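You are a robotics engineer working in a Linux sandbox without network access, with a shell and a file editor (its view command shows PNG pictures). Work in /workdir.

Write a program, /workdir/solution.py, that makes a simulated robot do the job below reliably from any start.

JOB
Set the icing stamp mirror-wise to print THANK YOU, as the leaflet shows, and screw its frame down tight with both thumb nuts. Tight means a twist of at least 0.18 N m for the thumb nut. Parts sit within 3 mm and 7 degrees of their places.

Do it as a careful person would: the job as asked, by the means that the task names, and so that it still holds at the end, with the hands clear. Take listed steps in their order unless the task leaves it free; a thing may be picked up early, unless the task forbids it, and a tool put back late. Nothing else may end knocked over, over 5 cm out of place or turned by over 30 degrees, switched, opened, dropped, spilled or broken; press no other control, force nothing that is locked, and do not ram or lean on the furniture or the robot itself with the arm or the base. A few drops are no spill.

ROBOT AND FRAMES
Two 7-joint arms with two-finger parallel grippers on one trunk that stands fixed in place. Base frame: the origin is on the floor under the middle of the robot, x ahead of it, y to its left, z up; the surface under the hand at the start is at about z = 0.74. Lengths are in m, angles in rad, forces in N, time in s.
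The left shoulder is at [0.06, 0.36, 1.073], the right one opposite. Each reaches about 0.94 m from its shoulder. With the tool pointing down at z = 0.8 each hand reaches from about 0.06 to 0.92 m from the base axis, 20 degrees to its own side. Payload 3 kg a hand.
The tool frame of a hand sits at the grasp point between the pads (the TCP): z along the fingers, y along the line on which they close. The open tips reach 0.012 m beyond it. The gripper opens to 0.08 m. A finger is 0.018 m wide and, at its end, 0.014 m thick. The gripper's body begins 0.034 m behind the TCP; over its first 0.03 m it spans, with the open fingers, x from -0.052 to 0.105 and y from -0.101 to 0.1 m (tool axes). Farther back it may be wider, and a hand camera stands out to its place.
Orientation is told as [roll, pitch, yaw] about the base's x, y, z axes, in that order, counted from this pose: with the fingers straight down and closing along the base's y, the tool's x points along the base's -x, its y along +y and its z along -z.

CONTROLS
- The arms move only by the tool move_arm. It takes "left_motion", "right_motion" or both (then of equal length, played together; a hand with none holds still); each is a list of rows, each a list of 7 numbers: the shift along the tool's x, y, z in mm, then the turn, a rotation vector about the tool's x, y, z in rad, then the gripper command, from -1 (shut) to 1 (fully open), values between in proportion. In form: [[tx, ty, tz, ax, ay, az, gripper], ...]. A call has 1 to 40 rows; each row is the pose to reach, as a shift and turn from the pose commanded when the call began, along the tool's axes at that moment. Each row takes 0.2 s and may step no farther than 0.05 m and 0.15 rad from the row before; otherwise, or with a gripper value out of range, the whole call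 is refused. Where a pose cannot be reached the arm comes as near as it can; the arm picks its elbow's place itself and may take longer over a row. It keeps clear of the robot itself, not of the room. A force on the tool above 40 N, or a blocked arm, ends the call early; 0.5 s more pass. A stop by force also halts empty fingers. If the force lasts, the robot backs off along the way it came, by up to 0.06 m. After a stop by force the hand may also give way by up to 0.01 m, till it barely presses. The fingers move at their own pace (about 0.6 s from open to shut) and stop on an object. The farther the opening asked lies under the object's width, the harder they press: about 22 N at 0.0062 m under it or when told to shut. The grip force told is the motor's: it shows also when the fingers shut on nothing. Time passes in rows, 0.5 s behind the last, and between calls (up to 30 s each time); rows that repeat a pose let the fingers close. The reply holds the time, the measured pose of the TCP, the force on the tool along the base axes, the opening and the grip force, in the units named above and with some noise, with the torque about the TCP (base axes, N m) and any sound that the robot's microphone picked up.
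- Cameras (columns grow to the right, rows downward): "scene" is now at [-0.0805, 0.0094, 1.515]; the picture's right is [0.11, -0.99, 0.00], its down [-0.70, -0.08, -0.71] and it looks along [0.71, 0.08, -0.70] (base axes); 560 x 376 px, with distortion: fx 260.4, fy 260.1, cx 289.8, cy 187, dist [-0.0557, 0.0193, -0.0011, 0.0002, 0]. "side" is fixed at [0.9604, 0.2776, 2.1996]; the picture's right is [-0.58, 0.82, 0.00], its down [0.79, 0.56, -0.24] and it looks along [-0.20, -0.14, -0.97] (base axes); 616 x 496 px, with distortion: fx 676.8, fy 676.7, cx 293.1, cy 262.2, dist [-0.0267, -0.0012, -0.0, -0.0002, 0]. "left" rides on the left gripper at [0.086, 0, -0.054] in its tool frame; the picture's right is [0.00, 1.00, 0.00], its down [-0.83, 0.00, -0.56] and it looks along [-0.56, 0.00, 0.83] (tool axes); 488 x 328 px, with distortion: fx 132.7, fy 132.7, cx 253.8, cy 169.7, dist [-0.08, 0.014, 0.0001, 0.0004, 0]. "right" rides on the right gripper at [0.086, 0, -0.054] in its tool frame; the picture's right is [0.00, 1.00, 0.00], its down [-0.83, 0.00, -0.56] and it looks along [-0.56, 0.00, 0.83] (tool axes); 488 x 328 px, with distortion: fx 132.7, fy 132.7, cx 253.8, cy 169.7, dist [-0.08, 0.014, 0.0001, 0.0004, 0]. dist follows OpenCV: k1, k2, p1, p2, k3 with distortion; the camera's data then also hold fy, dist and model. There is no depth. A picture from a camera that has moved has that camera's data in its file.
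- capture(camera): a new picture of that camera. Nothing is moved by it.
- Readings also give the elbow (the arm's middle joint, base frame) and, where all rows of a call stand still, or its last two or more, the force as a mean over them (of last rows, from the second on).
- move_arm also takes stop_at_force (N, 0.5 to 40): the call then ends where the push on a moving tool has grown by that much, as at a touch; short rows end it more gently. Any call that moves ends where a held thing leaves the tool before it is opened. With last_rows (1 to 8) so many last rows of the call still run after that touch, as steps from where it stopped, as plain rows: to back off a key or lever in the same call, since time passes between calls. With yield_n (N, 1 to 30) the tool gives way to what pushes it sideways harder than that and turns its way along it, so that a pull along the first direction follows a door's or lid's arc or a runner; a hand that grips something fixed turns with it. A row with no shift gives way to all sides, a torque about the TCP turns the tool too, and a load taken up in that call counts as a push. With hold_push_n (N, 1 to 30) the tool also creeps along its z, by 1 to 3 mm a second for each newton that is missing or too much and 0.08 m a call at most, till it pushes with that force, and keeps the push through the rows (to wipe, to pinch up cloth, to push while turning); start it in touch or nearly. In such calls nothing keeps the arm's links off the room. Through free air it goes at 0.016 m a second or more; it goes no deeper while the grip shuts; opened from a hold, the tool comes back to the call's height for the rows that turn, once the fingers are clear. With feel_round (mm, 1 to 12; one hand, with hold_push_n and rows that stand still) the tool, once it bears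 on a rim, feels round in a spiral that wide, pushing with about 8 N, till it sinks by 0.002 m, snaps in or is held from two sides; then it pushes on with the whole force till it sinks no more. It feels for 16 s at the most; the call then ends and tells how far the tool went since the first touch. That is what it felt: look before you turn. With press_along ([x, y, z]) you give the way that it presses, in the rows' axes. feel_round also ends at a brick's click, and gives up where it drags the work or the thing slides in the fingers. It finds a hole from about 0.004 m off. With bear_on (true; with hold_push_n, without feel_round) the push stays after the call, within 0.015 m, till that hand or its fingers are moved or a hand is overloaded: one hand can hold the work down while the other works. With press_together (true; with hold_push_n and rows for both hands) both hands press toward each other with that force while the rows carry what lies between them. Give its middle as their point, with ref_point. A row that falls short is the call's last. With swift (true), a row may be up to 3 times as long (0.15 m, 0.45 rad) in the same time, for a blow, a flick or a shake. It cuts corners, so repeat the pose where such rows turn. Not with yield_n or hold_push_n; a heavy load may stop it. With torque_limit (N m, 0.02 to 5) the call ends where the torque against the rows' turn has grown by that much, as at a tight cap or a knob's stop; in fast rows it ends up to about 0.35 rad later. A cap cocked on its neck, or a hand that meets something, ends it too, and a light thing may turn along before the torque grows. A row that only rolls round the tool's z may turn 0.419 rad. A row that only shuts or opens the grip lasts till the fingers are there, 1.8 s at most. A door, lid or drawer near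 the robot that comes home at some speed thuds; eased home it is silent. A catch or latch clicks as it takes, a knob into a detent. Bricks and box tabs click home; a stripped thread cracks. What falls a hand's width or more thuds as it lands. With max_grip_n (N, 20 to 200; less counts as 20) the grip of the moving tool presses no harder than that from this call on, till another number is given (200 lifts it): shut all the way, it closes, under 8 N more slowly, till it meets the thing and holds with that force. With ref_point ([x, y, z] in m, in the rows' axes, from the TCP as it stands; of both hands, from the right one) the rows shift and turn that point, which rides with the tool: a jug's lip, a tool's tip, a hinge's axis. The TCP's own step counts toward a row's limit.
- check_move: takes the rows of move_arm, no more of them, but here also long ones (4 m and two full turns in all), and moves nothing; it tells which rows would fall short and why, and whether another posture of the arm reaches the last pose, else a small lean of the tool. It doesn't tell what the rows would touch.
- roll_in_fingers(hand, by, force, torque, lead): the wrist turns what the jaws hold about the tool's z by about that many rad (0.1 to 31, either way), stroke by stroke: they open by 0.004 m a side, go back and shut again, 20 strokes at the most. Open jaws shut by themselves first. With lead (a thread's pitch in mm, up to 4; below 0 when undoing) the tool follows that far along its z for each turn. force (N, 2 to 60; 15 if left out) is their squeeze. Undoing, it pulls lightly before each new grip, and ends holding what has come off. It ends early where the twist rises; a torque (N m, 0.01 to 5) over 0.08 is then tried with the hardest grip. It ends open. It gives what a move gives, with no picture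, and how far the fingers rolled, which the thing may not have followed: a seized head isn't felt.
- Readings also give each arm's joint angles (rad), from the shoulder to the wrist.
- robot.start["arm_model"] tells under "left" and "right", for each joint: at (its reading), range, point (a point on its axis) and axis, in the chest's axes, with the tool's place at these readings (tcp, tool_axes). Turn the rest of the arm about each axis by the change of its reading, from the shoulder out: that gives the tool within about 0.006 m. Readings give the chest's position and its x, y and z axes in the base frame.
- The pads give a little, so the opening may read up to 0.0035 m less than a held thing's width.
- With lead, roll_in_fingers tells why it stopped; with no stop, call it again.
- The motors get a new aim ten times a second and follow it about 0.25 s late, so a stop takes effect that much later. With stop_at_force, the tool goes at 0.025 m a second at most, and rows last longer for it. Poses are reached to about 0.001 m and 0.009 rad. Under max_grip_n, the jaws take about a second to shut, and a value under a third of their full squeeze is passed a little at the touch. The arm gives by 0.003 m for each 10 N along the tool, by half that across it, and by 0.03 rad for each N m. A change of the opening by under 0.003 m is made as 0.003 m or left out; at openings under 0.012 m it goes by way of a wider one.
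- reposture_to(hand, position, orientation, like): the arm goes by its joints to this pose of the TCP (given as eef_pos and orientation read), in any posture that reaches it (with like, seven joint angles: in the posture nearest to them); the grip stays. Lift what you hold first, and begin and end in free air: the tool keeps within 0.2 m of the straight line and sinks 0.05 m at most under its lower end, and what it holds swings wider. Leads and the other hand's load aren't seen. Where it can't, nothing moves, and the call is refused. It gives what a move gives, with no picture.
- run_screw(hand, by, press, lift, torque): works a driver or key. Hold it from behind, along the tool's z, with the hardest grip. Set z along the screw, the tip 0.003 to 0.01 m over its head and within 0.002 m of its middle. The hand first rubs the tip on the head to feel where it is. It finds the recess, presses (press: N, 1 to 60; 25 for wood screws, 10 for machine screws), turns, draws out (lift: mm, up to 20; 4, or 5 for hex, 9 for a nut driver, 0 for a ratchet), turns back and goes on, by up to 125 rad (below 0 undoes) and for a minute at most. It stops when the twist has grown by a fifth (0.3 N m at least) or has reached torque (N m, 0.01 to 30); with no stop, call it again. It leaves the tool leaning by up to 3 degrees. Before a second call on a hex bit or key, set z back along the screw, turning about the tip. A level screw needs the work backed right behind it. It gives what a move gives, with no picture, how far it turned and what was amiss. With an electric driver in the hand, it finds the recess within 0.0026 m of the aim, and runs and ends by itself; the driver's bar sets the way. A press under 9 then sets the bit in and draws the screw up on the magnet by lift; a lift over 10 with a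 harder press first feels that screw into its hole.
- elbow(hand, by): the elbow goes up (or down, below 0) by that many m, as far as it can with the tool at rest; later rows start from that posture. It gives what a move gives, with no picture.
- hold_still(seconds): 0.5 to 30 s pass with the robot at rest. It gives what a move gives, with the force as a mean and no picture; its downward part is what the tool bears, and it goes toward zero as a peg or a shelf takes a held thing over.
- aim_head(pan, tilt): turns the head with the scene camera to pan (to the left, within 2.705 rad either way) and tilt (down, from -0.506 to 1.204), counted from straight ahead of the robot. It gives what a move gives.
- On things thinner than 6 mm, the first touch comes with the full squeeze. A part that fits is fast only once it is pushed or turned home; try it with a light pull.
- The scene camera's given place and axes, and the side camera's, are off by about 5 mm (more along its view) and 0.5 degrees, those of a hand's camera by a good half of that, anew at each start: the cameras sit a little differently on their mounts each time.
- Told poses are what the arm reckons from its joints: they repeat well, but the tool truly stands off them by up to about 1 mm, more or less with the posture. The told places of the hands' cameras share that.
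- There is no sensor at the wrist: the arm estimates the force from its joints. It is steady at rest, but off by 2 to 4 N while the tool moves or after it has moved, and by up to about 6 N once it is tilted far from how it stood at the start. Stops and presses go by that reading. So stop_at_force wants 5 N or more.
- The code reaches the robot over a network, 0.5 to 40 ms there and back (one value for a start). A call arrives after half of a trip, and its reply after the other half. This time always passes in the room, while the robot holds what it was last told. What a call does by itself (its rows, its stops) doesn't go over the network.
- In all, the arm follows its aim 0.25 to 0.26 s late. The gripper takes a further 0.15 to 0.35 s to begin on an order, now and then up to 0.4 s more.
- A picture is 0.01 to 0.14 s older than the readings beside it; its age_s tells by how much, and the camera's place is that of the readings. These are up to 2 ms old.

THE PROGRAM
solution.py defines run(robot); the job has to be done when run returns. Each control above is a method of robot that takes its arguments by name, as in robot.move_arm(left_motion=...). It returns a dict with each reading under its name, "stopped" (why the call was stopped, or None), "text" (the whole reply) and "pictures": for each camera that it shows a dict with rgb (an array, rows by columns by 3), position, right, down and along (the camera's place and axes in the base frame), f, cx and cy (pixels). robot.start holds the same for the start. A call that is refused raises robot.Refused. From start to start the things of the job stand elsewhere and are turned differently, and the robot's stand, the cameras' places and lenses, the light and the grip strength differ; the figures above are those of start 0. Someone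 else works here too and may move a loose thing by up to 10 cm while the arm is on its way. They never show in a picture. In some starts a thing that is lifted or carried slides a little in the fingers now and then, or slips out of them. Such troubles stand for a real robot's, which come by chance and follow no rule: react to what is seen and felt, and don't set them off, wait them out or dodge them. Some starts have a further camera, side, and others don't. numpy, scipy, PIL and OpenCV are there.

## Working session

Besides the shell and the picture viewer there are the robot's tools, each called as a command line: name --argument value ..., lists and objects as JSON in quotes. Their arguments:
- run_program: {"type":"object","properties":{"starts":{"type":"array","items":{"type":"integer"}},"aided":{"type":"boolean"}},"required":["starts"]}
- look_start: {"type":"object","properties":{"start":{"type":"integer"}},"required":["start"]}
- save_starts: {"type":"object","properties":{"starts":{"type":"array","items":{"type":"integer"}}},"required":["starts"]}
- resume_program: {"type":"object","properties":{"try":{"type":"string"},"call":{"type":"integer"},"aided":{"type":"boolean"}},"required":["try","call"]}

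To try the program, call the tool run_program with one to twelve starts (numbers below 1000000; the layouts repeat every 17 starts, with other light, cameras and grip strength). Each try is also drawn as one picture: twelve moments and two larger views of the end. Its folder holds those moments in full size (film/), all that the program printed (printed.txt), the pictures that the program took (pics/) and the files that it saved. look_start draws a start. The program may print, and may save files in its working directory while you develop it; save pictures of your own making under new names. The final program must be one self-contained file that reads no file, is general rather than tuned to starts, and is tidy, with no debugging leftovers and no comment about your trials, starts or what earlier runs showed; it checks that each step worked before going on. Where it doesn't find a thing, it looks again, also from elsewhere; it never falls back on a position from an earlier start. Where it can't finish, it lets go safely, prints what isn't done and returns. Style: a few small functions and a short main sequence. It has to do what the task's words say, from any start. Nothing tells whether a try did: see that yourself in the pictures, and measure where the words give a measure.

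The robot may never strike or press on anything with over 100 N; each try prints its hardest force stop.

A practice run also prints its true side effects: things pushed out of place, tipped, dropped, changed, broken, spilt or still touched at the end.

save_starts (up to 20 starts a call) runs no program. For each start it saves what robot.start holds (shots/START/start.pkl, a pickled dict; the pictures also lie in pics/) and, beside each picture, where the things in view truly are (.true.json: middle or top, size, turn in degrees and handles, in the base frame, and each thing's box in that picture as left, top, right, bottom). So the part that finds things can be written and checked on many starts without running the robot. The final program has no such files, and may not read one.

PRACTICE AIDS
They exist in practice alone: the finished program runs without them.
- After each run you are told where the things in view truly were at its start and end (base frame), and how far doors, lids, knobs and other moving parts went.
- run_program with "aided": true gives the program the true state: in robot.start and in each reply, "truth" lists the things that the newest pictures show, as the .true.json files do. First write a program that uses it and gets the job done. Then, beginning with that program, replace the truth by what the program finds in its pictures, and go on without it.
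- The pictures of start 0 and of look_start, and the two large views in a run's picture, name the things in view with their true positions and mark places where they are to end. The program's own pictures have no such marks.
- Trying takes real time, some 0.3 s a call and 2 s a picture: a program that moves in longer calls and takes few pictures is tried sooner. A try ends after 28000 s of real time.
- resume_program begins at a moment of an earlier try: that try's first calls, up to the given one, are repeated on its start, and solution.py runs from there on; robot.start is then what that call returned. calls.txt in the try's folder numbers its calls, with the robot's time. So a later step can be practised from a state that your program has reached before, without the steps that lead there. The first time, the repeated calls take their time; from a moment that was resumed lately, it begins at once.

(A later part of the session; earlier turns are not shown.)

```bash
cd /workdir; ls; ls src runs; cat src/a_base.py src/b_shapes.py
```

```text
cal0.npy
data.py
dev.py
ex1.py
ex2.py
geo1.py
geo2.py
glyphs.pkl
lib0.py
lib1.py
mounts.pkl
pics
runs
shots
show.py
solution.py
src
start0
t1.py
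t2.py
t3.py
t4.py
t_mounts.py
tools.py
v
runs:
002_start0
003_start0
004_start0
005_start0
006_start0
007_start0
008_start0
009_start0
010_start0
011_start0
012_start9
013_start0
013_start1
013_start2
013_start3
013_start4
013_start5
014_start10
014_start11
014_start12
014_start13
014_start14
014_start15
014_start16
014_start26
014_start6
014_start7
014_start8
015_start12

src:
a_base.py
b_shapes.py
c_see.py
"""Sets the icing stamp mirror-wise to THANK YOU and screws its frame down."""
import itertools
from collections import namedtuple

import cv2
import numpy as np
from scipy import ndimage, sparse
from scipy.spatial.transform import Rotation

MM = 0.001
UP = np.array([0.0, 0.0, 1.0])
DOWN = np.diag([-1.0, 1.0, -1.0])


# ---------------------------------------------------------------- geometry

def rot(vector):
    return Rotation.from_rotvec(vector).as_matrix()


def rotvec(matrix):
    return Rotation.from_matrix(matrix).as_rotvec()


def spin(angle):
    return rot(np.multiply.outer(angle, UP))


def unit(v):
    return v / np.maximum(np.linalg.norm(v, axis=-1, keepdims=True), 1e-12)


def wrap(angle):
    return (angle + np.pi) % (2 * np.pi) - np.pi


def swing(a, b):
    """The smallest turn, as a rotation vector, that takes direction a to b."""
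    axis = np.cross(a, b)
    return unit(axis + 1e-11) * np.arctan2(np.linalg.norm(axis), np.dot(a, b))


def pose(position=(0, 0, 0), rotation=np.eye(3)):
    T = np.zeros(np.broadcast_shapes(np.shape(position)[:-1], np.shape(rotation)[:-2]) + (4, 4))
    T[..., :3, :3], T[..., :3, 3], T[..., 3, 3] = rotation, position, 1
    return T


def step(six):
    return pose(six[:3], rot(six[3:]))


def inverse(T):
    return np.linalg.inv(T)


def carry(T, points):
    return np.asarray(points) @ np.swapaxes(T[..., :3, :3], -1, -2) + (T[..., None, :3, 3] if T.ndim > 2 else T[:3, 3])


def heading(T):
    return np.arctan2(T[1, 0], T[0, 0])


def tilt(T):
    return np.arccos(np.clip(T[2, 2], -1, 1))


def apart(A, B):
    return np.linalg.norm(A[:3, 3] - B[:3, 3])


Box = namedtuple("Box", "pose half")


def box(x, y, z):
    """A box from its spans along the three axes, in mm."""
    spans = np.array([x, y, z]) * MM
    return Box(pose(spans.mean(1)), np.ptp(spans, axis=1) / 2)


def placed(T, boxes):
    return [Box(T @ b.pose, b.half) for b in boxes]


def hidden(eye, points, boxes):
    """Which points lie behind one of the boxes, seen from the eye."""
    result = np.zeros(np.broadcast_shapes(eye.shape, points.shape)[:-1], bool)
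    for T, half in boxes:
        start = (eye - T[:3, 3]) @ T[:3, :3]
        ray = (points - eye) @ T[:3, :3] + 1e-12
        middle, reach = -start / ray, (half - 0.2 * MM) / abs(ray)
        enter, leave = (middle - reach).max(-1), (middle + reach).min(-1)
        result |= (enter < leave) & (enter < 1) & (leave > 0)
    return result


# ---------------------------------------------------------------- the things' shapes (mm)

TABLE, BOARD_TOP = 0.740, 0.752

# Mixes of red, green and blue in which a part stands out brighter than what is round it.
LIGHT, DARK, PALE = (0, 1, 0), (0, -1, 0), (1, 0, 0)
TEAL, BLUE, YELLOW = (-0.7, 1, -0.3), (-1, 0, 1), (0.5, 0.5, -1)

# Points on a part's edges, each with the normals of the two faces that meet there, and what may hide them.
Edges = namedtuple("Edges", "colour points along first second length blinds")
Shape = namedtuple("Shape", "parts boxes")


def oblong(half_x, half_y, x=0, y=0):
    return np.array([[-1, -1], [1, -1], [1, 1], [-1, 1]]) * [half_x, half_y] + [x, y]


def ring(radius, corners=24):
    angles = np.arange(corners) * 2 * np.pi / corners
    return radius * np.c_[np.cos(angles), np.sin(angles)]


def prism(colour, outlines, low, high, spacing, blinds=(), axes=(0, 1, 2)):
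    """The edges of a prism. Its outlines run anticlockwise, those of its holes clockwise."""
    rows = []

    def add(a, b, first, second):
        length = np.linalg.norm(b - a)
        count = max(1, round(length / spacing))
        for k in range(count):
            rows.append([*(a + (b - a) * (k + 0.5) / count), *(b - a) / length, *first, *second, length / count])

    for outline in outlines:
        corners = np.c_[outline, np.zeros(len(outline))]
        walls = unit(np.cross(np.roll(corners, -1, 0) - corners, UP))
        for a, b, wall, last in zip(corners, np.roll(corners, -1, 0), walls, np.roll(walls, 1, 0)):
            add(a + high * UP, b + high * UP, UP, wall)
            add(a + low * UP, b + low * UP, -UP, wall)
            if np.cross(last, wall)[2] > 0 and high - low > spacing:
                add(a + low * UP, a + high * UP, last, wall)
    rows = np.array(rows)
    points, along, first, second = (rows[:, 3 * k + np.array(axes)] for k in range(4))
    return Edges(colour, points * MM, along, first, second, rows[:, 12] * MM, blinds)


PITCH, ROW, STUD = 23, 22, 94
POCKETS = [oblong(10.5, 13.5, PITCH * i, ROW * j)[::-1] for i in range(-2, 3) for j in (-1, 1)]
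WINDOWS = [oblong(56.7, 10.5, 0, ROW * j)[::-1] for j in (-1, 1)]

# The board, the block and the frame have their origin in the middle of their top face.
BOARD = Shape([prism(BLUE, [oblong(300, 165)], -12, 0, 12)], [box((-300, 300), (-165, 165), (-12, 0))])
BLOCK_BOXES = [box((-111, 111), (-52, 52), (-24, -4)), box((-108, 108), (-49, -35.5), (-4, 0)),
               box((-108, 108), (35.5, 49), (-4, 0)), *(box((x - 3, x + 3), (-3, 3), (-4, 15)) for x in (-STUD, STUD))]
BLOCK = Shape([prism(TEAL, [oblong(108, 49)], -4, 0, 4, BLOCK_BOXES), prism(TEAL, POCKETS, -10, 0, 4, BLOCK_BOXES)],
              BLOCK_BOXES)
LIPS = [box((-55, 55), (y - 1.5, y + 1.5), (-2.5, 12.5)) for y in (-50.5, 50.5)]
FRAME = Shape([prism(PALE, [oblong(108, 52), *WINDOWS], -2.5, 0, 4, LIPS)], LIPS)
BLOCK_TOP, FRAME_TOP = 0.7766, 0.767

# A nut has its origin in its middle and z along its thread.
NUT_BOXES = [Box(pose(rotation=spin(a)), np.array([12.4, 5.1, 5.5]) * MM) for a in np.arange(4) * np.pi / 4]
NUT = Shape([prism(YELLOW, [ring(13.4)], -5.5, 5.5, 12), prism(PALE, [ring(2.9, 12)[::-1]], -5.5, 5.5, 12)], NUT_BOXES)

# A tile has its origin in the middle of its body, z toward the glyph and y toward the glyph's top.
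STROKES = {
    "T": [[(-6, 6.7), (6, 6.7)], [(0, 6.7), (0, -6.7)]],
    "H": [[(-5.5, -6.7), (-5.5, 6.7)], [(5.5, -6.7), (5.5, 6.7)], [(-5.5, 0), (5.5, 0)]],
    "A": [[(-6.2, -6.7), (0, 6.9), (6.2, -6.7)], [(-4, -2.4), (4, -2.4)], [(0, -2), (0, 5)]],
    "N": [[(-5.5, 6.7), (-5.5, -6.7), (5.5, 6.7), (5.5, -6.7)]],
    "K": [[(5.2, -6.7), (5.2, 6.7)], [(-5.5, 6.9), (5, -1.5)], [(-5.8, -6.8), (2, 0.6)]],
    "Y": [[(-5.8, 6.8), (0, 0), (5.8, 6.8)], [(0, 0), (0, -6.8)]],
    "O": [[(5.5 * np.sin(a), 6.9 * np.cos(a)) for a in np.linspace(0, 2 * np.pi, 13)]],
    "U": [[(-5.3, 6.7), (-5.3, -1), (-4, -4.7), (0, -6.4), (4, -4.7), (5.3, -1), (5.3, 6.7)]],
    "heart": [[(0, -5.7), (6.2, 2.5), (5.6, 5.2), (3.3, 6), (0, 4), (-3.3, 6), (-5.6, 5.2), (-6.2, 2.5), (0, -5.7)]],
}
TILE_SECTION = np.array([[-13, -10], [13, -10], [13, -6], [10, -6], [10, 10], [-10, 10], [-10, -6], [-13, -6]])
TILE_BOXES = [box((-10, 10), (-10, 10), (-10, 10)), box((-10, 10), (-13, 13), (-10, -6)),
              box((-7, 7), (-8, 8), (10, 13.5))]
TILE = Shape([prism(LIGHT, [TILE_SECTION], -10, 10, 2.5, TILE_BOXES, axes=(2, 0, 1))], TILE_BOXES)


def glyph_picture(name):
    """A glyph as it stands on its tile, at 16 pixels a mm, with x down the rows."""
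    canvas = np.zeros((288, 288), np.uint8)
    lines = [np.int32(np.round(np.array(line)[:, ::-1] * 16 + 143.5)) for line in STROKES[name]]
    cv2.polylines(canvas, lines, False, 255, 45)
    return cv2.fillPoly(canvas, lines, 255) if name == "heart" else canvas


def lettered(name):
    contours, _ = cv2.findContours(glyph_picture(name), cv2.RETR_CCOMP, cv2.CHAIN_APPROX_NONE)
    outlines = [(cv2.approxPolyDP(contour, 4, True)[:, 0, ::-1] - 143.5) / 16 for contour in contours]
    return Shape([*TILE.parts, prism(DARK, outlines, 10, 13.5, 2, TILE_BOXES[:2])], TILE_BOXES)


SHAPES = {name: lettered(name) for name in STROKES}
SHAPES["tile"] = Shape([*TILE.parts, prism(DARK, [oblong(6.5, 7.5)], 10, 13.5, 2, TILE_BOXES[:2])], TILE_BOXES)
SHAPES["nut"] = NUT

# The ways in which a tile rests on a flat top: upright, on a flush side, on a flange and on its glyph.
RESTS = [rot(np.radians(v)) for v in ((0, 0, 0), (0, 90, 0), (101, 0, 0), (180, 0, 0))]
```

```bash
cd /workdir; cat src/c_see.py; cat dev.py data.py
```

```text
# ---------------------------------------------------------------- seeing

class View:
    """A picture from a hand's camera. The mount holds that camera's measured error."""

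    def __init__(self, picture, mount, blinds=()):
        self.rgb = np.asarray(picture["rgb"], np.float32)
        self.told = pose(picture["position"], np.array([picture[k] for k in ("right", "down", "along")]).T)
        self.focus = picture["f"], picture.get("fy", picture["f"])
        self.centre = complex(picture["cx"], picture["cy"])
        self.lens = picture.get("dist", np.zeros(5))
        self.mount, self.blinds, self.channels = mount, list(blinds), {}

    @property
    def pose(self):
        return self.told @ step(self.mount)

    def project(self, points):
        """Where points appear, as column + 1j * row."""
        T = self.pose
        local = (points - T[:3, 3]) @ T[:3, :3]
        depth = np.maximum(local[..., 2], 1e-3)
        x, y = local[..., 0] / depth, local[..., 1] / depth
        k1, k2, p1, p2, k3 = self.lens
        r2 = x * x + y * y
        bend = 1 + r2 * (k1 + r2 * (k2 + r2 * k3))
        u = x * bend + 2 * p1 * x * y + p2 * (r2 + 2 * x * x)
        v = y * bend + 2 * p2 * x * y + p1 * (r2 + 2 * y * y)
        return self.focus[0] * u + 1j * self.focus[1] * v + self.centre

    def holds(self, pixels, margin=4):
        rows, columns = self.rgb.shape[:2]
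        return (pixels.real > margin) & (pixels.real < columns - margin) & (pixels.imag > margin) & (pixels.imag < 0.78 * rows)

    def channel(self, colour, blur):
        if (colour, blur) not in self.channels:
            self.channels[colour, blur] = cv2.GaussianBlur(self.rgb @ np.float32(colour), (0, 0), blur)
        return self.channels[colour, blur]

    def plan(self, points):
        """The logarithm of the colours seen at a grid of points, and where they are in sight."""
        pixels = self.project(points)
        colours = cv2.remap(self.rgb, np.float32(pixels.real), np.float32(pixels.imag), cv2.INTER_LINEAR)
        return np.log(colours + 12), self.holds(pixels) & ~hidden(self.pose[:3, 3], points, self.blinds)


def outline(view, edges, T):
    """How a part's edges should look at the pose(s) T: their pixels, their normals toward the
    brighter side, their length in pixels (0 where out of sight) and how sure that side is."""
    eye = (carry(inverse(T), view.pose[None, :3, 3]))
    sight = unit(eye - edges.points)
    first, second = (sight * edges.first).sum(-1), (sight * edges.second).sum(-1)
    pixels = view.project(carry(T, edges.points))
    tangent = (view.project(carry(T, edges.points + edges.along * MM)) - pixels) / MM
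    normal = 1j * tangent / (abs(tangent) + 1e-9)
    across = np.cross(edges.along, sight)
    inward = -np.sign((across * (edges.first + edges.second)).sum(-1))
    rise_1, rise_2 = T[..., 2, :3] @ edges.first.T, T[..., 2, :3] @ edges.second.T
    crease = np.minimum(first, second) > 0
    shade = np.sign((across * (edges.first - edges.second)).sum(-1)) * (rise_1 - rise_2)
    side = np.where(crease, shade, inward)
    sure = np.where(crease, np.minimum(abs(shade), 1), 1)
    seen = (np.maximum(first, second) > 0.05) & view.holds(pixels) & ~hidden(eye, edges.points, edges.blinds)
    seen &= ~crease | ((edges.colour == LIGHT) & (np.minimum(first, second) > 0.25))
    return pixels, normal * np.where(side < 0, -1, 1), abs(tangent) * edges.length * seen, sure


def find_edges(view, shape, T, radius, others):
    """Searches across each edge of a shape for the step in the picture."""
    found = []
    for edges in shape.parts:
        pixels, normal, length, sure = outline(view, edges, T)
        keep = (length > 0) & ~hidden(view.pose[:3, 3], carry(T, edges.points), view.blinds + others)
        offsets = np.arange(-radius - 0.75, radius + 0.8, 0.25)
        probes = pixels[keep, None, None] + normal[keep, None, None] * (offsets[:, None] + 1j * np.arange(-1, 2))
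        profile = ndimage.map_coordinates(view.channel(edges.colour, 0.6), [probes.imag, probes.real],
                                          order=1, mode="nearest").mean(-1)
        slope = profile[:, 4:] - profile[:, :-4]
        slope = np.where(sure[keep, None] < 0.4, abs(slope), slope)
        peak = (slope[:, 1:-1] > slope[:, :-2]) & (slope[:, 1:-1] >= slope[:, 2:])
        merit = np.where(peak, slope[:, 1:-1], 0) * np.exp(-(offsets[3:-3] / radius) ** 2)
        best, index = merit.argmax(1), np.arange(len(merit))
        a, b, c = (slope[index, best + k] for k in range(3))
        shift = offsets[3:-3][best] + 0.125 * np.clip((a - c) / np.minimum(a - 2 * b + c, -1e-6), -1, 1)
        weight = (merit.max(1) > 0) * b * b / (b * b + 25) * np.minimum(length[keep], 3) / 3
        found.append((edges.points[keep], pixels[keep] + shift * normal[keep], normal[keep], weight))
    return [np.concatenate(column) for column in zip(*found)]


def solve(residuals, weights, scale, slack):
    """A robust least-squares step. The slack tells how far each unknown is likely to be off."""
    base = residuals(np.zeros(len(slack)))
    jacobian = np.array([(residuals(0.01 * row) - base) / 0.01 for row in np.diag(slack)]).T
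    change = np.zeros(len(slack))
    for _ in range(6):
        weight = weights / (1 + ((base + jacobian @ change) / scale) ** 2)
        change = -np.linalg.solve(jacobian.T @ (jacobian * weight[:, None]) + np.eye(len(slack)),
                                  jacobian.T @ (weight * base))
    return change * slack


FREE = np.array([0.01, 0.01, 0.01, 0.3, 0.3, 0.3])
FLAT = FREE * [1, 1, 0, 0, 0, 1]


def refine(views, shape, T, slack=FREE, others=(), radii=(4, 3, 2, 1.5)):
    """Fits a shape's pose to the edges in the views."""
    for radius in radii:
        matches = [find_edges(view, shape, T, radius, list(others)) for view in views]

        def residuals(change):
            moved = T @ step(change)
            return np.concatenate([((view.project(carry(moved, points)) - pixels) / normal).real
                                   for view, (points, pixels, normal, _) in zip(views, matches)])

        T = T @ step(solve(residuals, np.concatenate([match[3] for match in matches]), radius / 4, slack))
    return T


def mount_error(views, poses):
    """How a camera truly sits on its hand, from the poses that the block seems to have in its views."""
    relative = [inverse(view.pose) @ T for view, T in zip(views, poses)]
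    level = pose([*poses[0][:2, 3], BLOCK_TOP], spin(heading(poses[0])))

    def residuals(change):
        errors = [inverse(level @ step(change[6:])) @ view.told @ step(change[:6]) @ T
                  for view, T in zip(views, relative)]
        return np.concatenate([np.r_[E[:3, 3] / (0.4 * MM), rotvec(E[:3, :3]) / 0.002] for E in errors])

    return solve(residuals, 1, 3, np.r_[[2.5 * MM] * 3, [0.004] * 3, FLAT])[:6]


def plane(x_span, y_span, z, cell):
    x, y = np.meshgrid(np.arange(*x_span, cell), np.arange(*y_span, cell), indexing="ij")
    return np.stack([x, y, np.full_like(x, z)], -1)


def spot_slab(views, colour, half, z):
    """Roughly where an oblong of a colour lies, with its long side across the robot."""
    cell = 4 * MM
    grid = plane((0.4, 1.0), (-0.56, 0.6), z, cell)
    plans = [view.plan(grid) for view in views]
    seen = sum(sight for _, sight in plans)
    tint = sum((colours @ colour) * sight for colours, sight in plans) / np.maximum(seen, 1)
    tint = np.float32(np.where(seen, tint, np.median(tint[seen > 0])))
    extent = np.hypot(*half) + 0.02
    offsets = plane((-extent, extent), (-extent, extent), 0, cell)
    best = -np.inf, None
    for yaw in np.radians(np.arange(-135, -44, 2.5)):
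        outside = (abs(offsets @ spin(yaw))[..., :2] - half).max(-1)
        inner, outer = (outside < 0) & (outside > -0.016), (outside > 0) & (outside < 0.012)
        match = cv2.filter2D(tint, -1, np.float32(inner / inner.sum() - outer / outer.sum()))
        cell_index = np.unravel_index(match.argmax(), match.shape)
        if match[cell_index] > best[0]:
            best = match[cell_index], pose(grid[cell_index], spin(yaw))
    return best


def agreement(views, shape, poses, shifts=np.zeros((1, 3)), blur=0.7):
    """How well the edges in the views bear out each pose at each shift, from about 0 to 1."""
    score, total = 0, 1e-9
    for view, edges in itertools.product(views, shape.parts):
        pixels, normal, length, sure = outline(view, edges, poses)
        centre = poses[0, :3, 3]
        moves = view.project(centre + shifts) - view.project(centre)
        image = view.channel(edges.colour, blur)
        slope = (cv2.Sobel(image, -1, 1, 0) + 1j * cv2.Sobel(image, -1, 0, 1)) / 8
        slope /= np.hypot(abs(slope), 2.5 / blur)
        row, column = np.nonzero(length)
        spots, index = np.unique(np.round(pixels[row, column]), return_inverse=True)
        probes = spots[:, None] + np.round(moves)
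        field = slope[np.clip(probes.imag, 0, len(image) - 1).astype(int),
                      np.clip(probes.real, 0, image.shape[1] - 1).astype(int)]
        for power, share in ((1, 0.6 * sure), (2, 1 - 0.6 * sure)):
            template = (length * share * normal.conj() ** power)[row, column].astype(np.complex64)
            score = score + (sparse.csr_matrix((template, (row, index)), (len(poses), len(spots))) @ field ** power).real
        total = total + length.sum(1, keepdims=True)
    return score / total


def directions(count):
    """Directions spread evenly over the sphere, from straight up to straight down."""
    z, angle = np.linspace(1, -1, count), np.arange(count) * np.pi * (3 - 5 ** 0.5)
    return np.c_[np.sqrt(1 - z * z) * np.cos(angle), np.sqrt(1 - z * z) * np.sin(angle), z]


TILE_TURNS = np.array([rot(swing(UP, d)) @ spin(a) for d in directions(170) for a in np.arange(12) * np.pi / 12])
NUT_TURNS = np.array([rot(swing(UP, d)) for d in directions(300)[:165]])
CUBE_TURNS = [pose(rotation=rot(swing(UP, d)) @ spin(a)) for d in (*np.eye(3), *-np.eye(3)) for a in (0, np.pi / 2)]
SHIFTS = np.array(list(itertools.product(range(-8, 9, 2), range(-8, 9, 2), range(-9, 10, 3)))) * MM


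def search(views, shape, turns, centre, others, count):
    """The best few poses of a small thing near a point, in any attitude, the best first."""
    poses = pose(centre, turns)
    scores = agreement(views, shape, poses, SHIFTS, blur=1.6)
    fits = [refine(views, shape, pose(centre + SHIFTS[scores[k].argmax()], turns[k]), others=others, radii=(3, 2, 1.5))
            for k in np.argsort(-scores.max(1))[:count]]
    return sorted(fits, key=lambda T: -agreement(views, shape, T[None]).item())


def ink_mismatch(views, T):
    """How far the colours in the views speak against a tile's letter being on the face that T says."""
    face = plane((-7 * MM, 8 * MM), (-7 * MM, 8 * MM), 0, 2 * MM)
    plain = np.concatenate([carry(turn, face + 10 * MM * UP) for turn in CUBE_TURNS[::2] if turn[2, 2] < 0.5])
    inked = face * [0.8, 0.9, 0] + 12.3 * MM * UP
    tints = []
    for points in (plain, inked):
        tints.append([])
        for view in views:
            colours, sight = view.plan(carry(T, points))
            sight &= ~hidden(view.pose[:3, 3], carry(T, points), placed(T, TILE_BOXES[:2]))
            tints[-1].extend((colours[..., 0] - colours[..., 2])[sight])
    stray, ink = (np.clip(abs(np.array(tint) - np.median(tints[0] or [0])) / 0.2 - 0.9, 0, 1) for tint in tints)
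    return (stray.sum() + np.maximum(0, 0.45 * len(ink) - ink.sum()) * 3) / max(len(stray) + len(ink), 1)


GLYPH_GRID = plane((-8.75 * MM, 9 * MM), (-8.75 * MM, 9 * MM), 12.5 * MM, 0.5 * MM)
GLYPHS = {name: cv2.GaussianBlur(cv2.resize(glyph_picture(name), (36, 36), interpolation=cv2.INTER_AREA) / 255, (0, 0), 1)
          for name in STROKES}


def likeness(views, glyph, T):
    """How much a tile's face looks like a glyph, in shade and in tint, in the view that faces it best."""
    view = max(views, key=lambda view: unit(view.pose[:3, 3] - T[:3, 3]) @ T[:3, 2])
    red, green, blue = view.plan(carry(T, GLYPH_GRID))[0].reshape(-1, 3).T
    tint = red - blue if glyph == "heart" else blue - red
    return np.mean([np.corrcoef(ink + 1e-6 * np.arange(len(ink)), GLYPHS[glyph].ravel())[0, 1] for ink in (-green, tint)])


def merit(views, kind, T):
    fit = agreement(views, SHAPES[kind], T[None]).item() - ink_mismatch(views, T)
    return fit + (1.5 * (likeness(views, kind, T) - 0.65) if kind in GLYPHS else 0)


def see_tile(views, centre, others=()):
    """A tile near a point: how well it fits, its glyph if that faces up, and its pose."""
    cube = search(views, TILE, TILE_TURNS, centre, others, 6)[0]
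    loose = max((refine(views, SHAPES["tile"], cube @ turn, others=others, radii=(2, 1.5)) for turn in CUBE_TURNS),
                key=lambda T: merit(views, "tile", T))
    turns = spin(np.arange(36) * np.pi / 18)
    options = [("tile", loose)]
    options += [("tile", search(views, SHAPES["tile"], turns @ rest, centre, others, 3)[0]) for rest in RESTS[1:]]
    if 0.2 < tilt(loose) < 1.1:
        turns = np.concatenate([turns, loose[:3, :3] @ turns[::9]])
    options += [(glyph, T) for glyph in GLYPHS for T in search(views, SHAPES[glyph], turns, centre, others, 3)]
    return sorted(((merit(views, glyph, T), glyph, T) for glyph, T in options), key=lambda option: -option[0])
import glob,pickle,time,sys
for f in sorted(glob.glob('/workdir/src/[a-c]_*.py')): exec(compile(open(f).read(),f,'exec'))
from data import shots,RUNS,crop,true_of,save,grid,up
np.set_printoptions(suppress=True,linewidth=200,precision=2)
def views_of(i,mounts=None):
    S=shots(i);M=mounts or {'left':np.zeros(6),'right':np.zeros(6)}
    for c in S: c['view']=View(c,M[c['hand']])
    return S,M
def tpose(t,z=None): return pose([*t['centre'][:2],t['centre'][2] if z is None else z],spin(np.radians(t['yaw'])))
def tfind(S,name): return [t for c in S for t in c['truth'] if name in t['name']][0]
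def draw(v,shape,T,p=None,r=36,k=4):
    im=up(v.rgb,k).clip(0,255).astype(np.uint8).copy()
    for e in shape.parts:
        px,n,l,s=outline(v,e,T)
        for q,nn,ss in zip(px[l>0],n[l>0],s[l>0]):
            a=(q+0.5+0.5j)*k-0.5-0.5j;b=a+nn*k*ss
            cv2.line(im,(int(a.real*16),int(a.imag*16)),(int(b.real*16),int(b.imag*16)),(0,255,0),1,cv2.LINE_AA,4)
            cv2.circle(im,(int(a.real*16),int(a.imag*16)),16,(255,0,0),-1,cv2.LINE_AA,4)
    if r is None: return im
    u=v.project(np.array(T[:3,3] if p is None else p));x,y=int(np.clip(u.real,0,488)),int(np.clip(u.imag,0,328))
    return np.pad(im,((r*k,r*k),(r*k,r*k),(0,0)))[y*k:(y+2*r)*k,x*k:(x+2*r)*k].copy()
from tools import *
RUNS=sorted(glob.glob('/workdir/runs/01[34]_start*'),key=lambda r:int(r.split('start')[1])%17)
def shots(i): return pickle.load(open(RUNS[i]+'/shots.pkl','rb'))
def crop(c,p,r=36,k=2):
    u=np.int32(proj(c,p));im=np.pad(c['rgb'],((99,99),(99,99),(0,0)))[u[1]+99-r:u[1]+99+r,u[0]+99-r:u[0]+99+r]
    return up(im,k)
def true_of(c,name,p):
    T=[t for t in c['truth'] if t['name']==name]
    return min(T,key=lambda t:np.linalg.norm(np.array(t['centre'])-p)) if T else None
```

```bash
cd /workdir; cat lib1.py ex2.py; cat t2.py t3.py t_mounts.py; cat tools.py
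```

```text
import numpy as np, cv2, pickle
_log=open('log.txt','w')
def log(*a): print(*a,file=_log,flush=True)
from scipy.spatial.transform import Rotation
DOWN=np.diag([-1.,1.,-1.])
UP=np.array([0,0,1.])
def rot(v): return Rotation.from_rotvec(v).as_matrix()
def rotvec(R): return Rotation.from_matrix(R).as_rotvec()
def rz(a): return rot([0,0,a])
def unit(v): return np.asarray(v,float)/max(np.linalg.norm(v),1e-12)
def wrap(a): return (a+np.pi)%(2*np.pi)-np.pi
def pose(p,R=np.eye(3)):
    T=np.eye(4);T[:3,:3]=R;T[:3,3]=p;return T
def tool(p,yaw=0,lean=(0,0,0)): return pose(p,rot(lean)@rz(yaw)@DOWN)
def lean_and_yaw(R):
    axis=np.cross(-UP,R[:,2]); lean=unit(axis)*np.arctan2(np.linalg.norm(axis),-R[2,2])
    M=rot(-lean)@R@DOWN
    return lean,np.arctan2(M[1,0],M[0,0])
class Arm:
    def __init__(s,robot,name):
        s.robot=robot;s.name=name;s.side=1 if name=='left' else -1
        s.shoulder=np.array([0.06,0.36*s.side,1.073]);s.grip=1.0
        s.r=robot.start;s.aim=s.at
    @property
    def at(s): return pose(s.r[s.name+'_eef_pos'],Rotation.from_euler('xyz',s.r[s.name+'_orientation']).as_matrix()@DOWN)
    def posture(s,T):
        z=T[:3,2];F=T[:3,3]-0.207*z;v=F-s.shoulder;u=unit(v-z*(v@z));W=F-0.088*u
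        j7=s.side*np.arctan2(-z@np.cross(u,-T[:3,0]),-u@T[:3,0])
        return 0.7194-np.linalg.norm(W-s.shoulder),wrap(j7+0.785)-0.785,W
    def path(s,T,step=0.04,astep=0.13):
        l0,y0=lean_and_yaw(s.aim[:3,:3]);l1,y1=lean_and_yaw(T[:3,:3])
        j=s.r[s.name+'_joint angles'][6];j0=j+wrap(s.posture(s.aim)[1]-j)
        want=s.side*(s.posture(T)[1]-j0); dy=want+wrap(y1-y0-want)
        d=T[:3,3]-s.aim[:3,3]
        n=int(max(1,np.ceil(np.linalg.norm(d)/step),np.ceil(np.hypot(np.linalg.norm(l1-l0),0)/astep+abs(dy)/astep)))
        return [tool(s.aim[:3,3]+d*k/n,y0+dy*k/n,l0+(l1-l0)*k/n) for k in range(1,n+1)]
    def play(s,poses,**kw):
        for i in range(0,len(poses),20):
            part=poses[i:i+20];inv=np.linalg.inv(s.aim)
            rows=[[*(1000*(inv@T)[:3,3]).tolist(),*rotvec((inv@T)[:3,:3]).tolist(),s.grip] for T in part]
            s.r=s.robot.move_arm(**{s.name+'_motion':rows},**kw)
            if s.r['stopped']:
                s.aim=s.at;return s.r
            s.aim=part[-1]
        return s.r
    def go(s,T,step=0.04,**kw):
        r=s.play(s.path(T,step),**kw)
        E=np.linalg.inv(T)@s.at
        log(s.name,'go',np.round(T[:3,3],4),'err mm',np.round((s.at[:3,3]-T[:3,3])*1000,1),'mrad',np.round(rotvec(E[:3,:3])*1000),(r['stopped'] or '')[:70],r[s.name+'_joint angles'],np.round(s.posture(T)[:2],3))
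        if np.linalg.norm(E[:3,3])>0.003 and not r['stopped']: log(r['text']); s.aim=s.at
        return r
    def open(s,w,**kw):
        s.grip=w/0.04-1; return s.play([s.aim],**kw)
    def look(s):
        r=s.robot.capture(camera=s.name); return r['pictures'][s.name]
SHOTS=[]
def shot(arm,tag):
    r=arm.robot.capture(camera=arm.name);c=dict(r['pictures'][arm.name]);c.update(tag=tag,tool=arm.at,hand=arm.name,width=arm.r[arm.name+'_width'],truth=r.get('truth'))
    SHOTS.append(c);pickle.dump(SHOTS,open('shots.pkl','wb'));return c
def view(arm,p,yaw,back=0.086,z=0.82,lean=(0,0,0)):
    T=tool([p[0]+back*np.cos(yaw),p[1]+back*np.sin(yaw),z],yaw,lean)
    s,j,_=arm.posture(T)
    if s<0.004 or not -3.55<j<1.98: return None
    arm.go(T);return T
np.set_printoptions(suppress=True,linewidth=200)
def extra(r): return [l for l in r['text'].split('\n') if not l.startswith(('left','right','chest','head','t:'))]
def truth(arm):
    t=shot(arm,'t')['truth'];return t
def tr(arm,name):
    print([(t['centre'],t['yaw'],t['tilt']) for t in truth(arm) if name in t['name']])
def snap(arm,tag):
    r=arm.robot.capture(camera=arm.name);c=dict(r['pictures'][arm.name]);c.update(tag=tag,tool=arm.at,hand=arm.name,width=arm.r[arm.name+'_width'],truth=r.get('truth'))
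    SHOTS.append(c)
    for t in c['truth'] or []:
        if 'tile' in t['name'] or 'nut' in t['name']:
            for k in [k for k in KNOWN if KNOWN[k]['name']==t['name'] and np.linalg.norm(np.array(k[1])-t['centre'])<0.03]: del KNOWN[k]
        KNOWN[(t['name'],tuple(t['centre']))]=t
    return c
KNOWN={}
def near(arm,p,yaw,back,z):
    d=np.array([np.cos(yaw),np.sin(yaw),0]);q=np.array([p[0],p[1],z])+back*d
    out=unit((q-arm.shoulder)*[1,1,0])
    for k in range(0,12):
        T=tool(q-out*0.004*k,yaw,np.cross(out,UP)*0.03*k)
        s,j,_=arm.posture(T)
        if s>0.006 and -3.55<j<1.98: arm.go(T);return T
def park(arm): arm.go(tool([0.5,0.42*arm.side,0.98],0))
def run(robot):
    L=Arm(robot,'left');R=Arm(robot,'right')
    park(R)
    for arm in (L,R):
        s=arm.side
        B=[t for t in robot.start['truth'] if 'board' in t['name']][0]['centre']
        for x,y,yaw in ((-0.15,0.1,0),(-0.15,0.3,0),(-0.03,0.3,0),(-0.03,0.1,0),(0.07,0.1,np.pi),(0.07,0.3,np.pi),(0.18,0.3,np.pi),(0.18,0.1,np.pi)):
            near(arm,[B[0]+x,B[1]+y*s],yaw,0.086,0.875);snap(arm,'survey')
        b=[t for t in KNOWN.values() if t['name']=='stamp block'][-1]['centre']
        for yaw,back in ((np.pi,0.05),(np.pi/2,0.04),(0,0.03),(-np.pi/2,0.04)):
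            if near(arm,b,yaw,back,0.835) is not None: snap(arm,'block')
        if s==1:
            f=[t for t in KNOWN.values() if t['name']=='stamp frame'][-1]['centre']
            for yaw,back in ((0,0.03),(np.pi/2,0.04),(np.pi,0.04)):
                if near(arm,f,yaw,back,0.835) is not None: snap(arm,'frame')
        mine=[t for t in KNOWN.values() if ('tile' in t['name'] or 'nut' in t['name']) and t['centre'][1]*s>0]
        odd=[t for t in mine if t['tilt'] or t['centre'][2]<0.753]
        plain=[t for t in mine if t not in odd]
        pick=odd+[t for t in plain if 'nut' in t['name']][:1]+sorted([t for t in plain if 'tile' in t['name']],key=lambda t:-np.linalg.norm(t['centre']-arm.shoulder))[:2]
        for t in pick:
            p=t['centre'];y0=np.arctan2(p[1]-arm.shoulder[1],p[0]-arm.shoulder[0])
            seq=[(0,0.015),(2.1,0.015),(np.pi,0.08),(4.2,0.015)] if t in odd else [(0,0.015),(2.1,0.015),(np.pi,0.08)]
            j=arm.r[arm.name+'_joint angles'][6]
            for a,back in (seq if j>-1 else seq[::-1]):
                if near(arm,p,y0-s*a,back,0.825) is not None: snap(arm,(t['name'],tuple(p)))
        arm.go(tool(arm.aim[:3,3]+[-0.03,0,0.05],lean_and_yaw(arm.aim[:3,:3])[1]));park(arm)
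    pickle.dump(SHOTS,open('shots.pkl','wb'));print(len(SHOTS))
from dev import *
from multiprocessing import Pool
cv2.setNumThreads(0)
MO=pickle.load(open('mounts.pkl','rb'))
def one(i):
    S,M=views_of(i,MO[i]);g={};out=[];R=[];rng=np.random.default_rng(i)
    for c in S:
        if isinstance(c['tag'],tuple) and 'tile' in c['tag'][0]: g.setdefault(c['tag'],[]).append(c)
    for k,C in g.items():
        ts=[true_of(c,*k) for c in C]
        if any(t is None or tuple(t['centre'])!=k[1] for t in ts): continue
        t=ts[0];V=[c['view'] for c in C];t0=time.time()
        O=see_tile(V,np.r_[np.array(k[1][:2])+rng.uniform(-.005,.005,2),0.757]);sc,gl,T=O[0];O=O[:1]+[o for o in O if (o[1]!=gl and gl!='tile') or o[2][:3,2]@T[:3,2]<0.9 or abs(o[2][:3,0]@T[:3,0])<0.9]
        e=(carry(T,[0,0,0.00175])-k[1])*1e3;dt=np.degrees(tilt(T))-t['tilt'];dy=np.degrees(wrap(heading(T)-np.radians(t['yaw'])))
        name=k[0].split()[-2].upper().replace('HEART','heart')
        ok=gl=='tile' if t['tilt']>60 else (gl==name and (abs(dy)<4 or (name in 'HON' and abs(dy)>176)))
        R.append((t['tilt']>0,sc,sc-O[1][0],np.linalg.norm(e[:2]),e[2],abs(dt),time.time()-t0))
        if not ok or np.linalg.norm(e)>2.5 or abs(dt)>4 or sc-O[1][0]<0.17 or sc<0.6:
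            print(i,name,t['tilt'],'ok' if ok else 'BAD',[(o[1],np.array([o[0],ink_mismatch(V,o[2]),likeness(V,o[1],o[2]) if o[1]!='tile' else 0])) for o in O[:2]],e.round(1),round(dt,1),round(dy))
            out.append(grid([draw(v,SHAPES[gl],T,k[1],r=30,k=3) for v in V],3))
    return R,out
res=Pool(2).map(one,range(17));R=np.array(sum([r[0] for r in res],[]));out=sum([r[1] for r in res],[])
for k in (0,1): print(sum(R[:,0]==k));print(np.percentile(R[R[:,0]==k,1:],[0,5,50,95,100],axis=0))
if out: save(grid(out[:15],3),'v/a.png')
from dev import *
MO=pickle.load(open('mounts.pkl','rb'));R=[];out=[];B=[];F=[];rng=np.random.default_rng(0)
for i in range(17):
    S,M=views_of(i,MO[i]);g={}
    V=[c['view'] for c in S if c['tag']=='survey'];t=tfind(S,'board');T=refine(V,BOARD,tpose(t,0.752));B.append((T[:3,3]-[*t['centre'][:2],0.752])*1e3)
    V=[c['view'] for c in S if c['tag']=='frame'];t=tfind(S,'stamp frame');T=refine(V,FRAME,tpose(t,0.7665));F.append([*(T[:3,3]-[*t['centre'][:2],0.7665])*1e3,*T[:2,2]*1e3,agreement(V,FRAME,T[None]).item()])
    for c in S:
        if isinstance(c['tag'],tuple) and 'nut' in c['tag'][0]: g.setdefault(c['tag'],[]).append(c)
    for k,C in g.items():
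        t=true_of(C[0],*k);V=[c['view'] for c in C]
        T=search(V,NUT,NUT_TURNS,np.r_[np.array(k[1][:2])+rng.uniform(-.005,.005,2),0.755],(),4)[0]
        e=(T[:3,3]-k[1])*1e3;dt=np.degrees(tilt(T))-t['tilt'];R.append([*e,dt,agreement(V,NUT,T[None]).item()])
        if t['tilt'] or abs(dt)>4 or abs(e).max()>2: print(i,t['tilt'],np.array(R[-1]));out.append(grid([draw(v,NUT,T,k[1],r=30,k=3) for v in V],3))
for X in (B,F,R): print(np.percentile(X,[0,50,100],axis=0))
save(grid(out[:12],3),'v/b.png')
from dev import *
MO={};RES={};EE=[]
for i in range(17):
    S,M=views_of(i);t=tfind(S,'block');o=[]
    for h in M:
        V=[c['view'] for c in S if c['tag']=='block' and c['hand']==h]
        P=[refine([v],BLOCK,tpose(t,BLOCK_TOP),FREE,radii=(8,6,4,3,2,1.5,1.5)) for v in V]
        for v,T in zip(V,P):
            pts,px,n,w=find_edges(v,BLOCK,T,1.5,[]);r=((px-v.project(carry(T,pts)))/n).real
            for k,m in (('pocket',(abs(pts[:,0])<0.06)&(abs(pts[:,1])<0.04)),('outer',(abs(pts[:,0])>0.06)|(abs(pts[:,1])>0.04))):
                for z in (0,-1e-5,-0.004):
                    for ax in (0,1):
                        e=BLOCK.parts[k=='pocket'];al=np.array([e.along[np.argmin(abs(e.points-p).sum(1))][ax] for p in pts])
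                        mm=m&(abs(pts[:,2]-z)<1e-6)&(abs(al)>0.5)&(w>0.1);RES.setdefault((k,z,ax),[]).extend(r[mm])
        C=[inverse(v.pose)@T for v,T in zip(V,P)]
        M[h][:]=mount_error(V,P);P=[v.pose@c for v,c in zip(V,C)]
        E=np.array([np.r_[(T[:3,3]-[*t['centre'][:2],0.776])*1e3,T[:2,2]*1e3,wrap(heading(T)-heading(P[0]))*1e3] for T in P]);EE.extend(E-E.mean(0))
        o+=[np.round(M[h]*1e3,1),np.round(E.mean(0)[:2],1)]
    MO[i]=M
pickle.dump(MO,open('mounts.pkl','wb'))
print(np.std(EE,0),np.abs(EE).max(0))
for k,r in RES.items(): len(r) and print(k,len(r),np.percentile(r,[10,50,90]))
import pickle, json, numpy as np, cv2
from PIL import Image
def up(a,k): return cv2.resize(a,None,fx=k,fy=k,interpolation=cv2.INTER_CUBIC)
def save(a,n): Image.fromarray(np.clip(a,0,255).astype(np.uint8)).save(n)
def load(f):
    f=f.replace('.png','')
    d=json.load(open(f+'.json'))
    for k in ('position','right','down','along','dist'): d[k]=np.array(d[k],float)
    d['rgb']=np.array(Image.open(f+'.png').convert('RGB')); return d
def proj(c,P):
    q=(np.asarray(P,float)-c['position'])@np.array([c['right'],c['down'],c['along']]).T
    z=np.maximum(q[...,2],1e-6); x=q[...,0]/z;y=q[...,1]/z
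    k1,k2,p1,p2,k3=c['dist']; r2=x*x+y*y; g=1+k1*r2+k2*r2*r2+k3*r2**3
    return np.stack([c['f']*(x*g+2*p1*x*y+p2*(r2+2*x*x))+c['cx'], c['fy']*(y*g+p1*(r2+2*y*y)+2*p2*x*y)+c['cy']],-1)
def ortho(c,o,u,v,w,h,res):
    a=(np.arange(int(w/res))+.5)*res-w/2; b=(np.arange(int(h/res))+.5)*res-h/2
    P=np.array(o)+a[None,:,None]*np.array(u)+b[:,None,None]*np.array(v)
    m=proj(c,P).astype(np.float32)
    return cv2.remap(c['rgb'],m[...,0],m[...,1],cv2.INTER_CUBIC)
def top(c,o,w,h,res): return ortho(c,o,[0,-1,0],[-1,0,0],w,h,res)
import glob
def pics(run,cam=''): return [load(f) for f in sorted(glob.glob(f'runs/{run}/pics/*{cam}.png')) if '/000_' not in f]
def grid(ims,n):
    h=max(i.shape[0] for i in ims);w=max(i.shape[1] for i in ims)
    ims=[np.pad(i,((0,h-i.shape[0]),(0,w-i.shape[1]),(0,0))) for i in ims]
    ims=ims+[np.zeros_like(ims[0])]*(-len(ims)%n)
    return np.vstack([np.hstack(ims[i:i+n]) for i in range(0,len(ims),n)])
```

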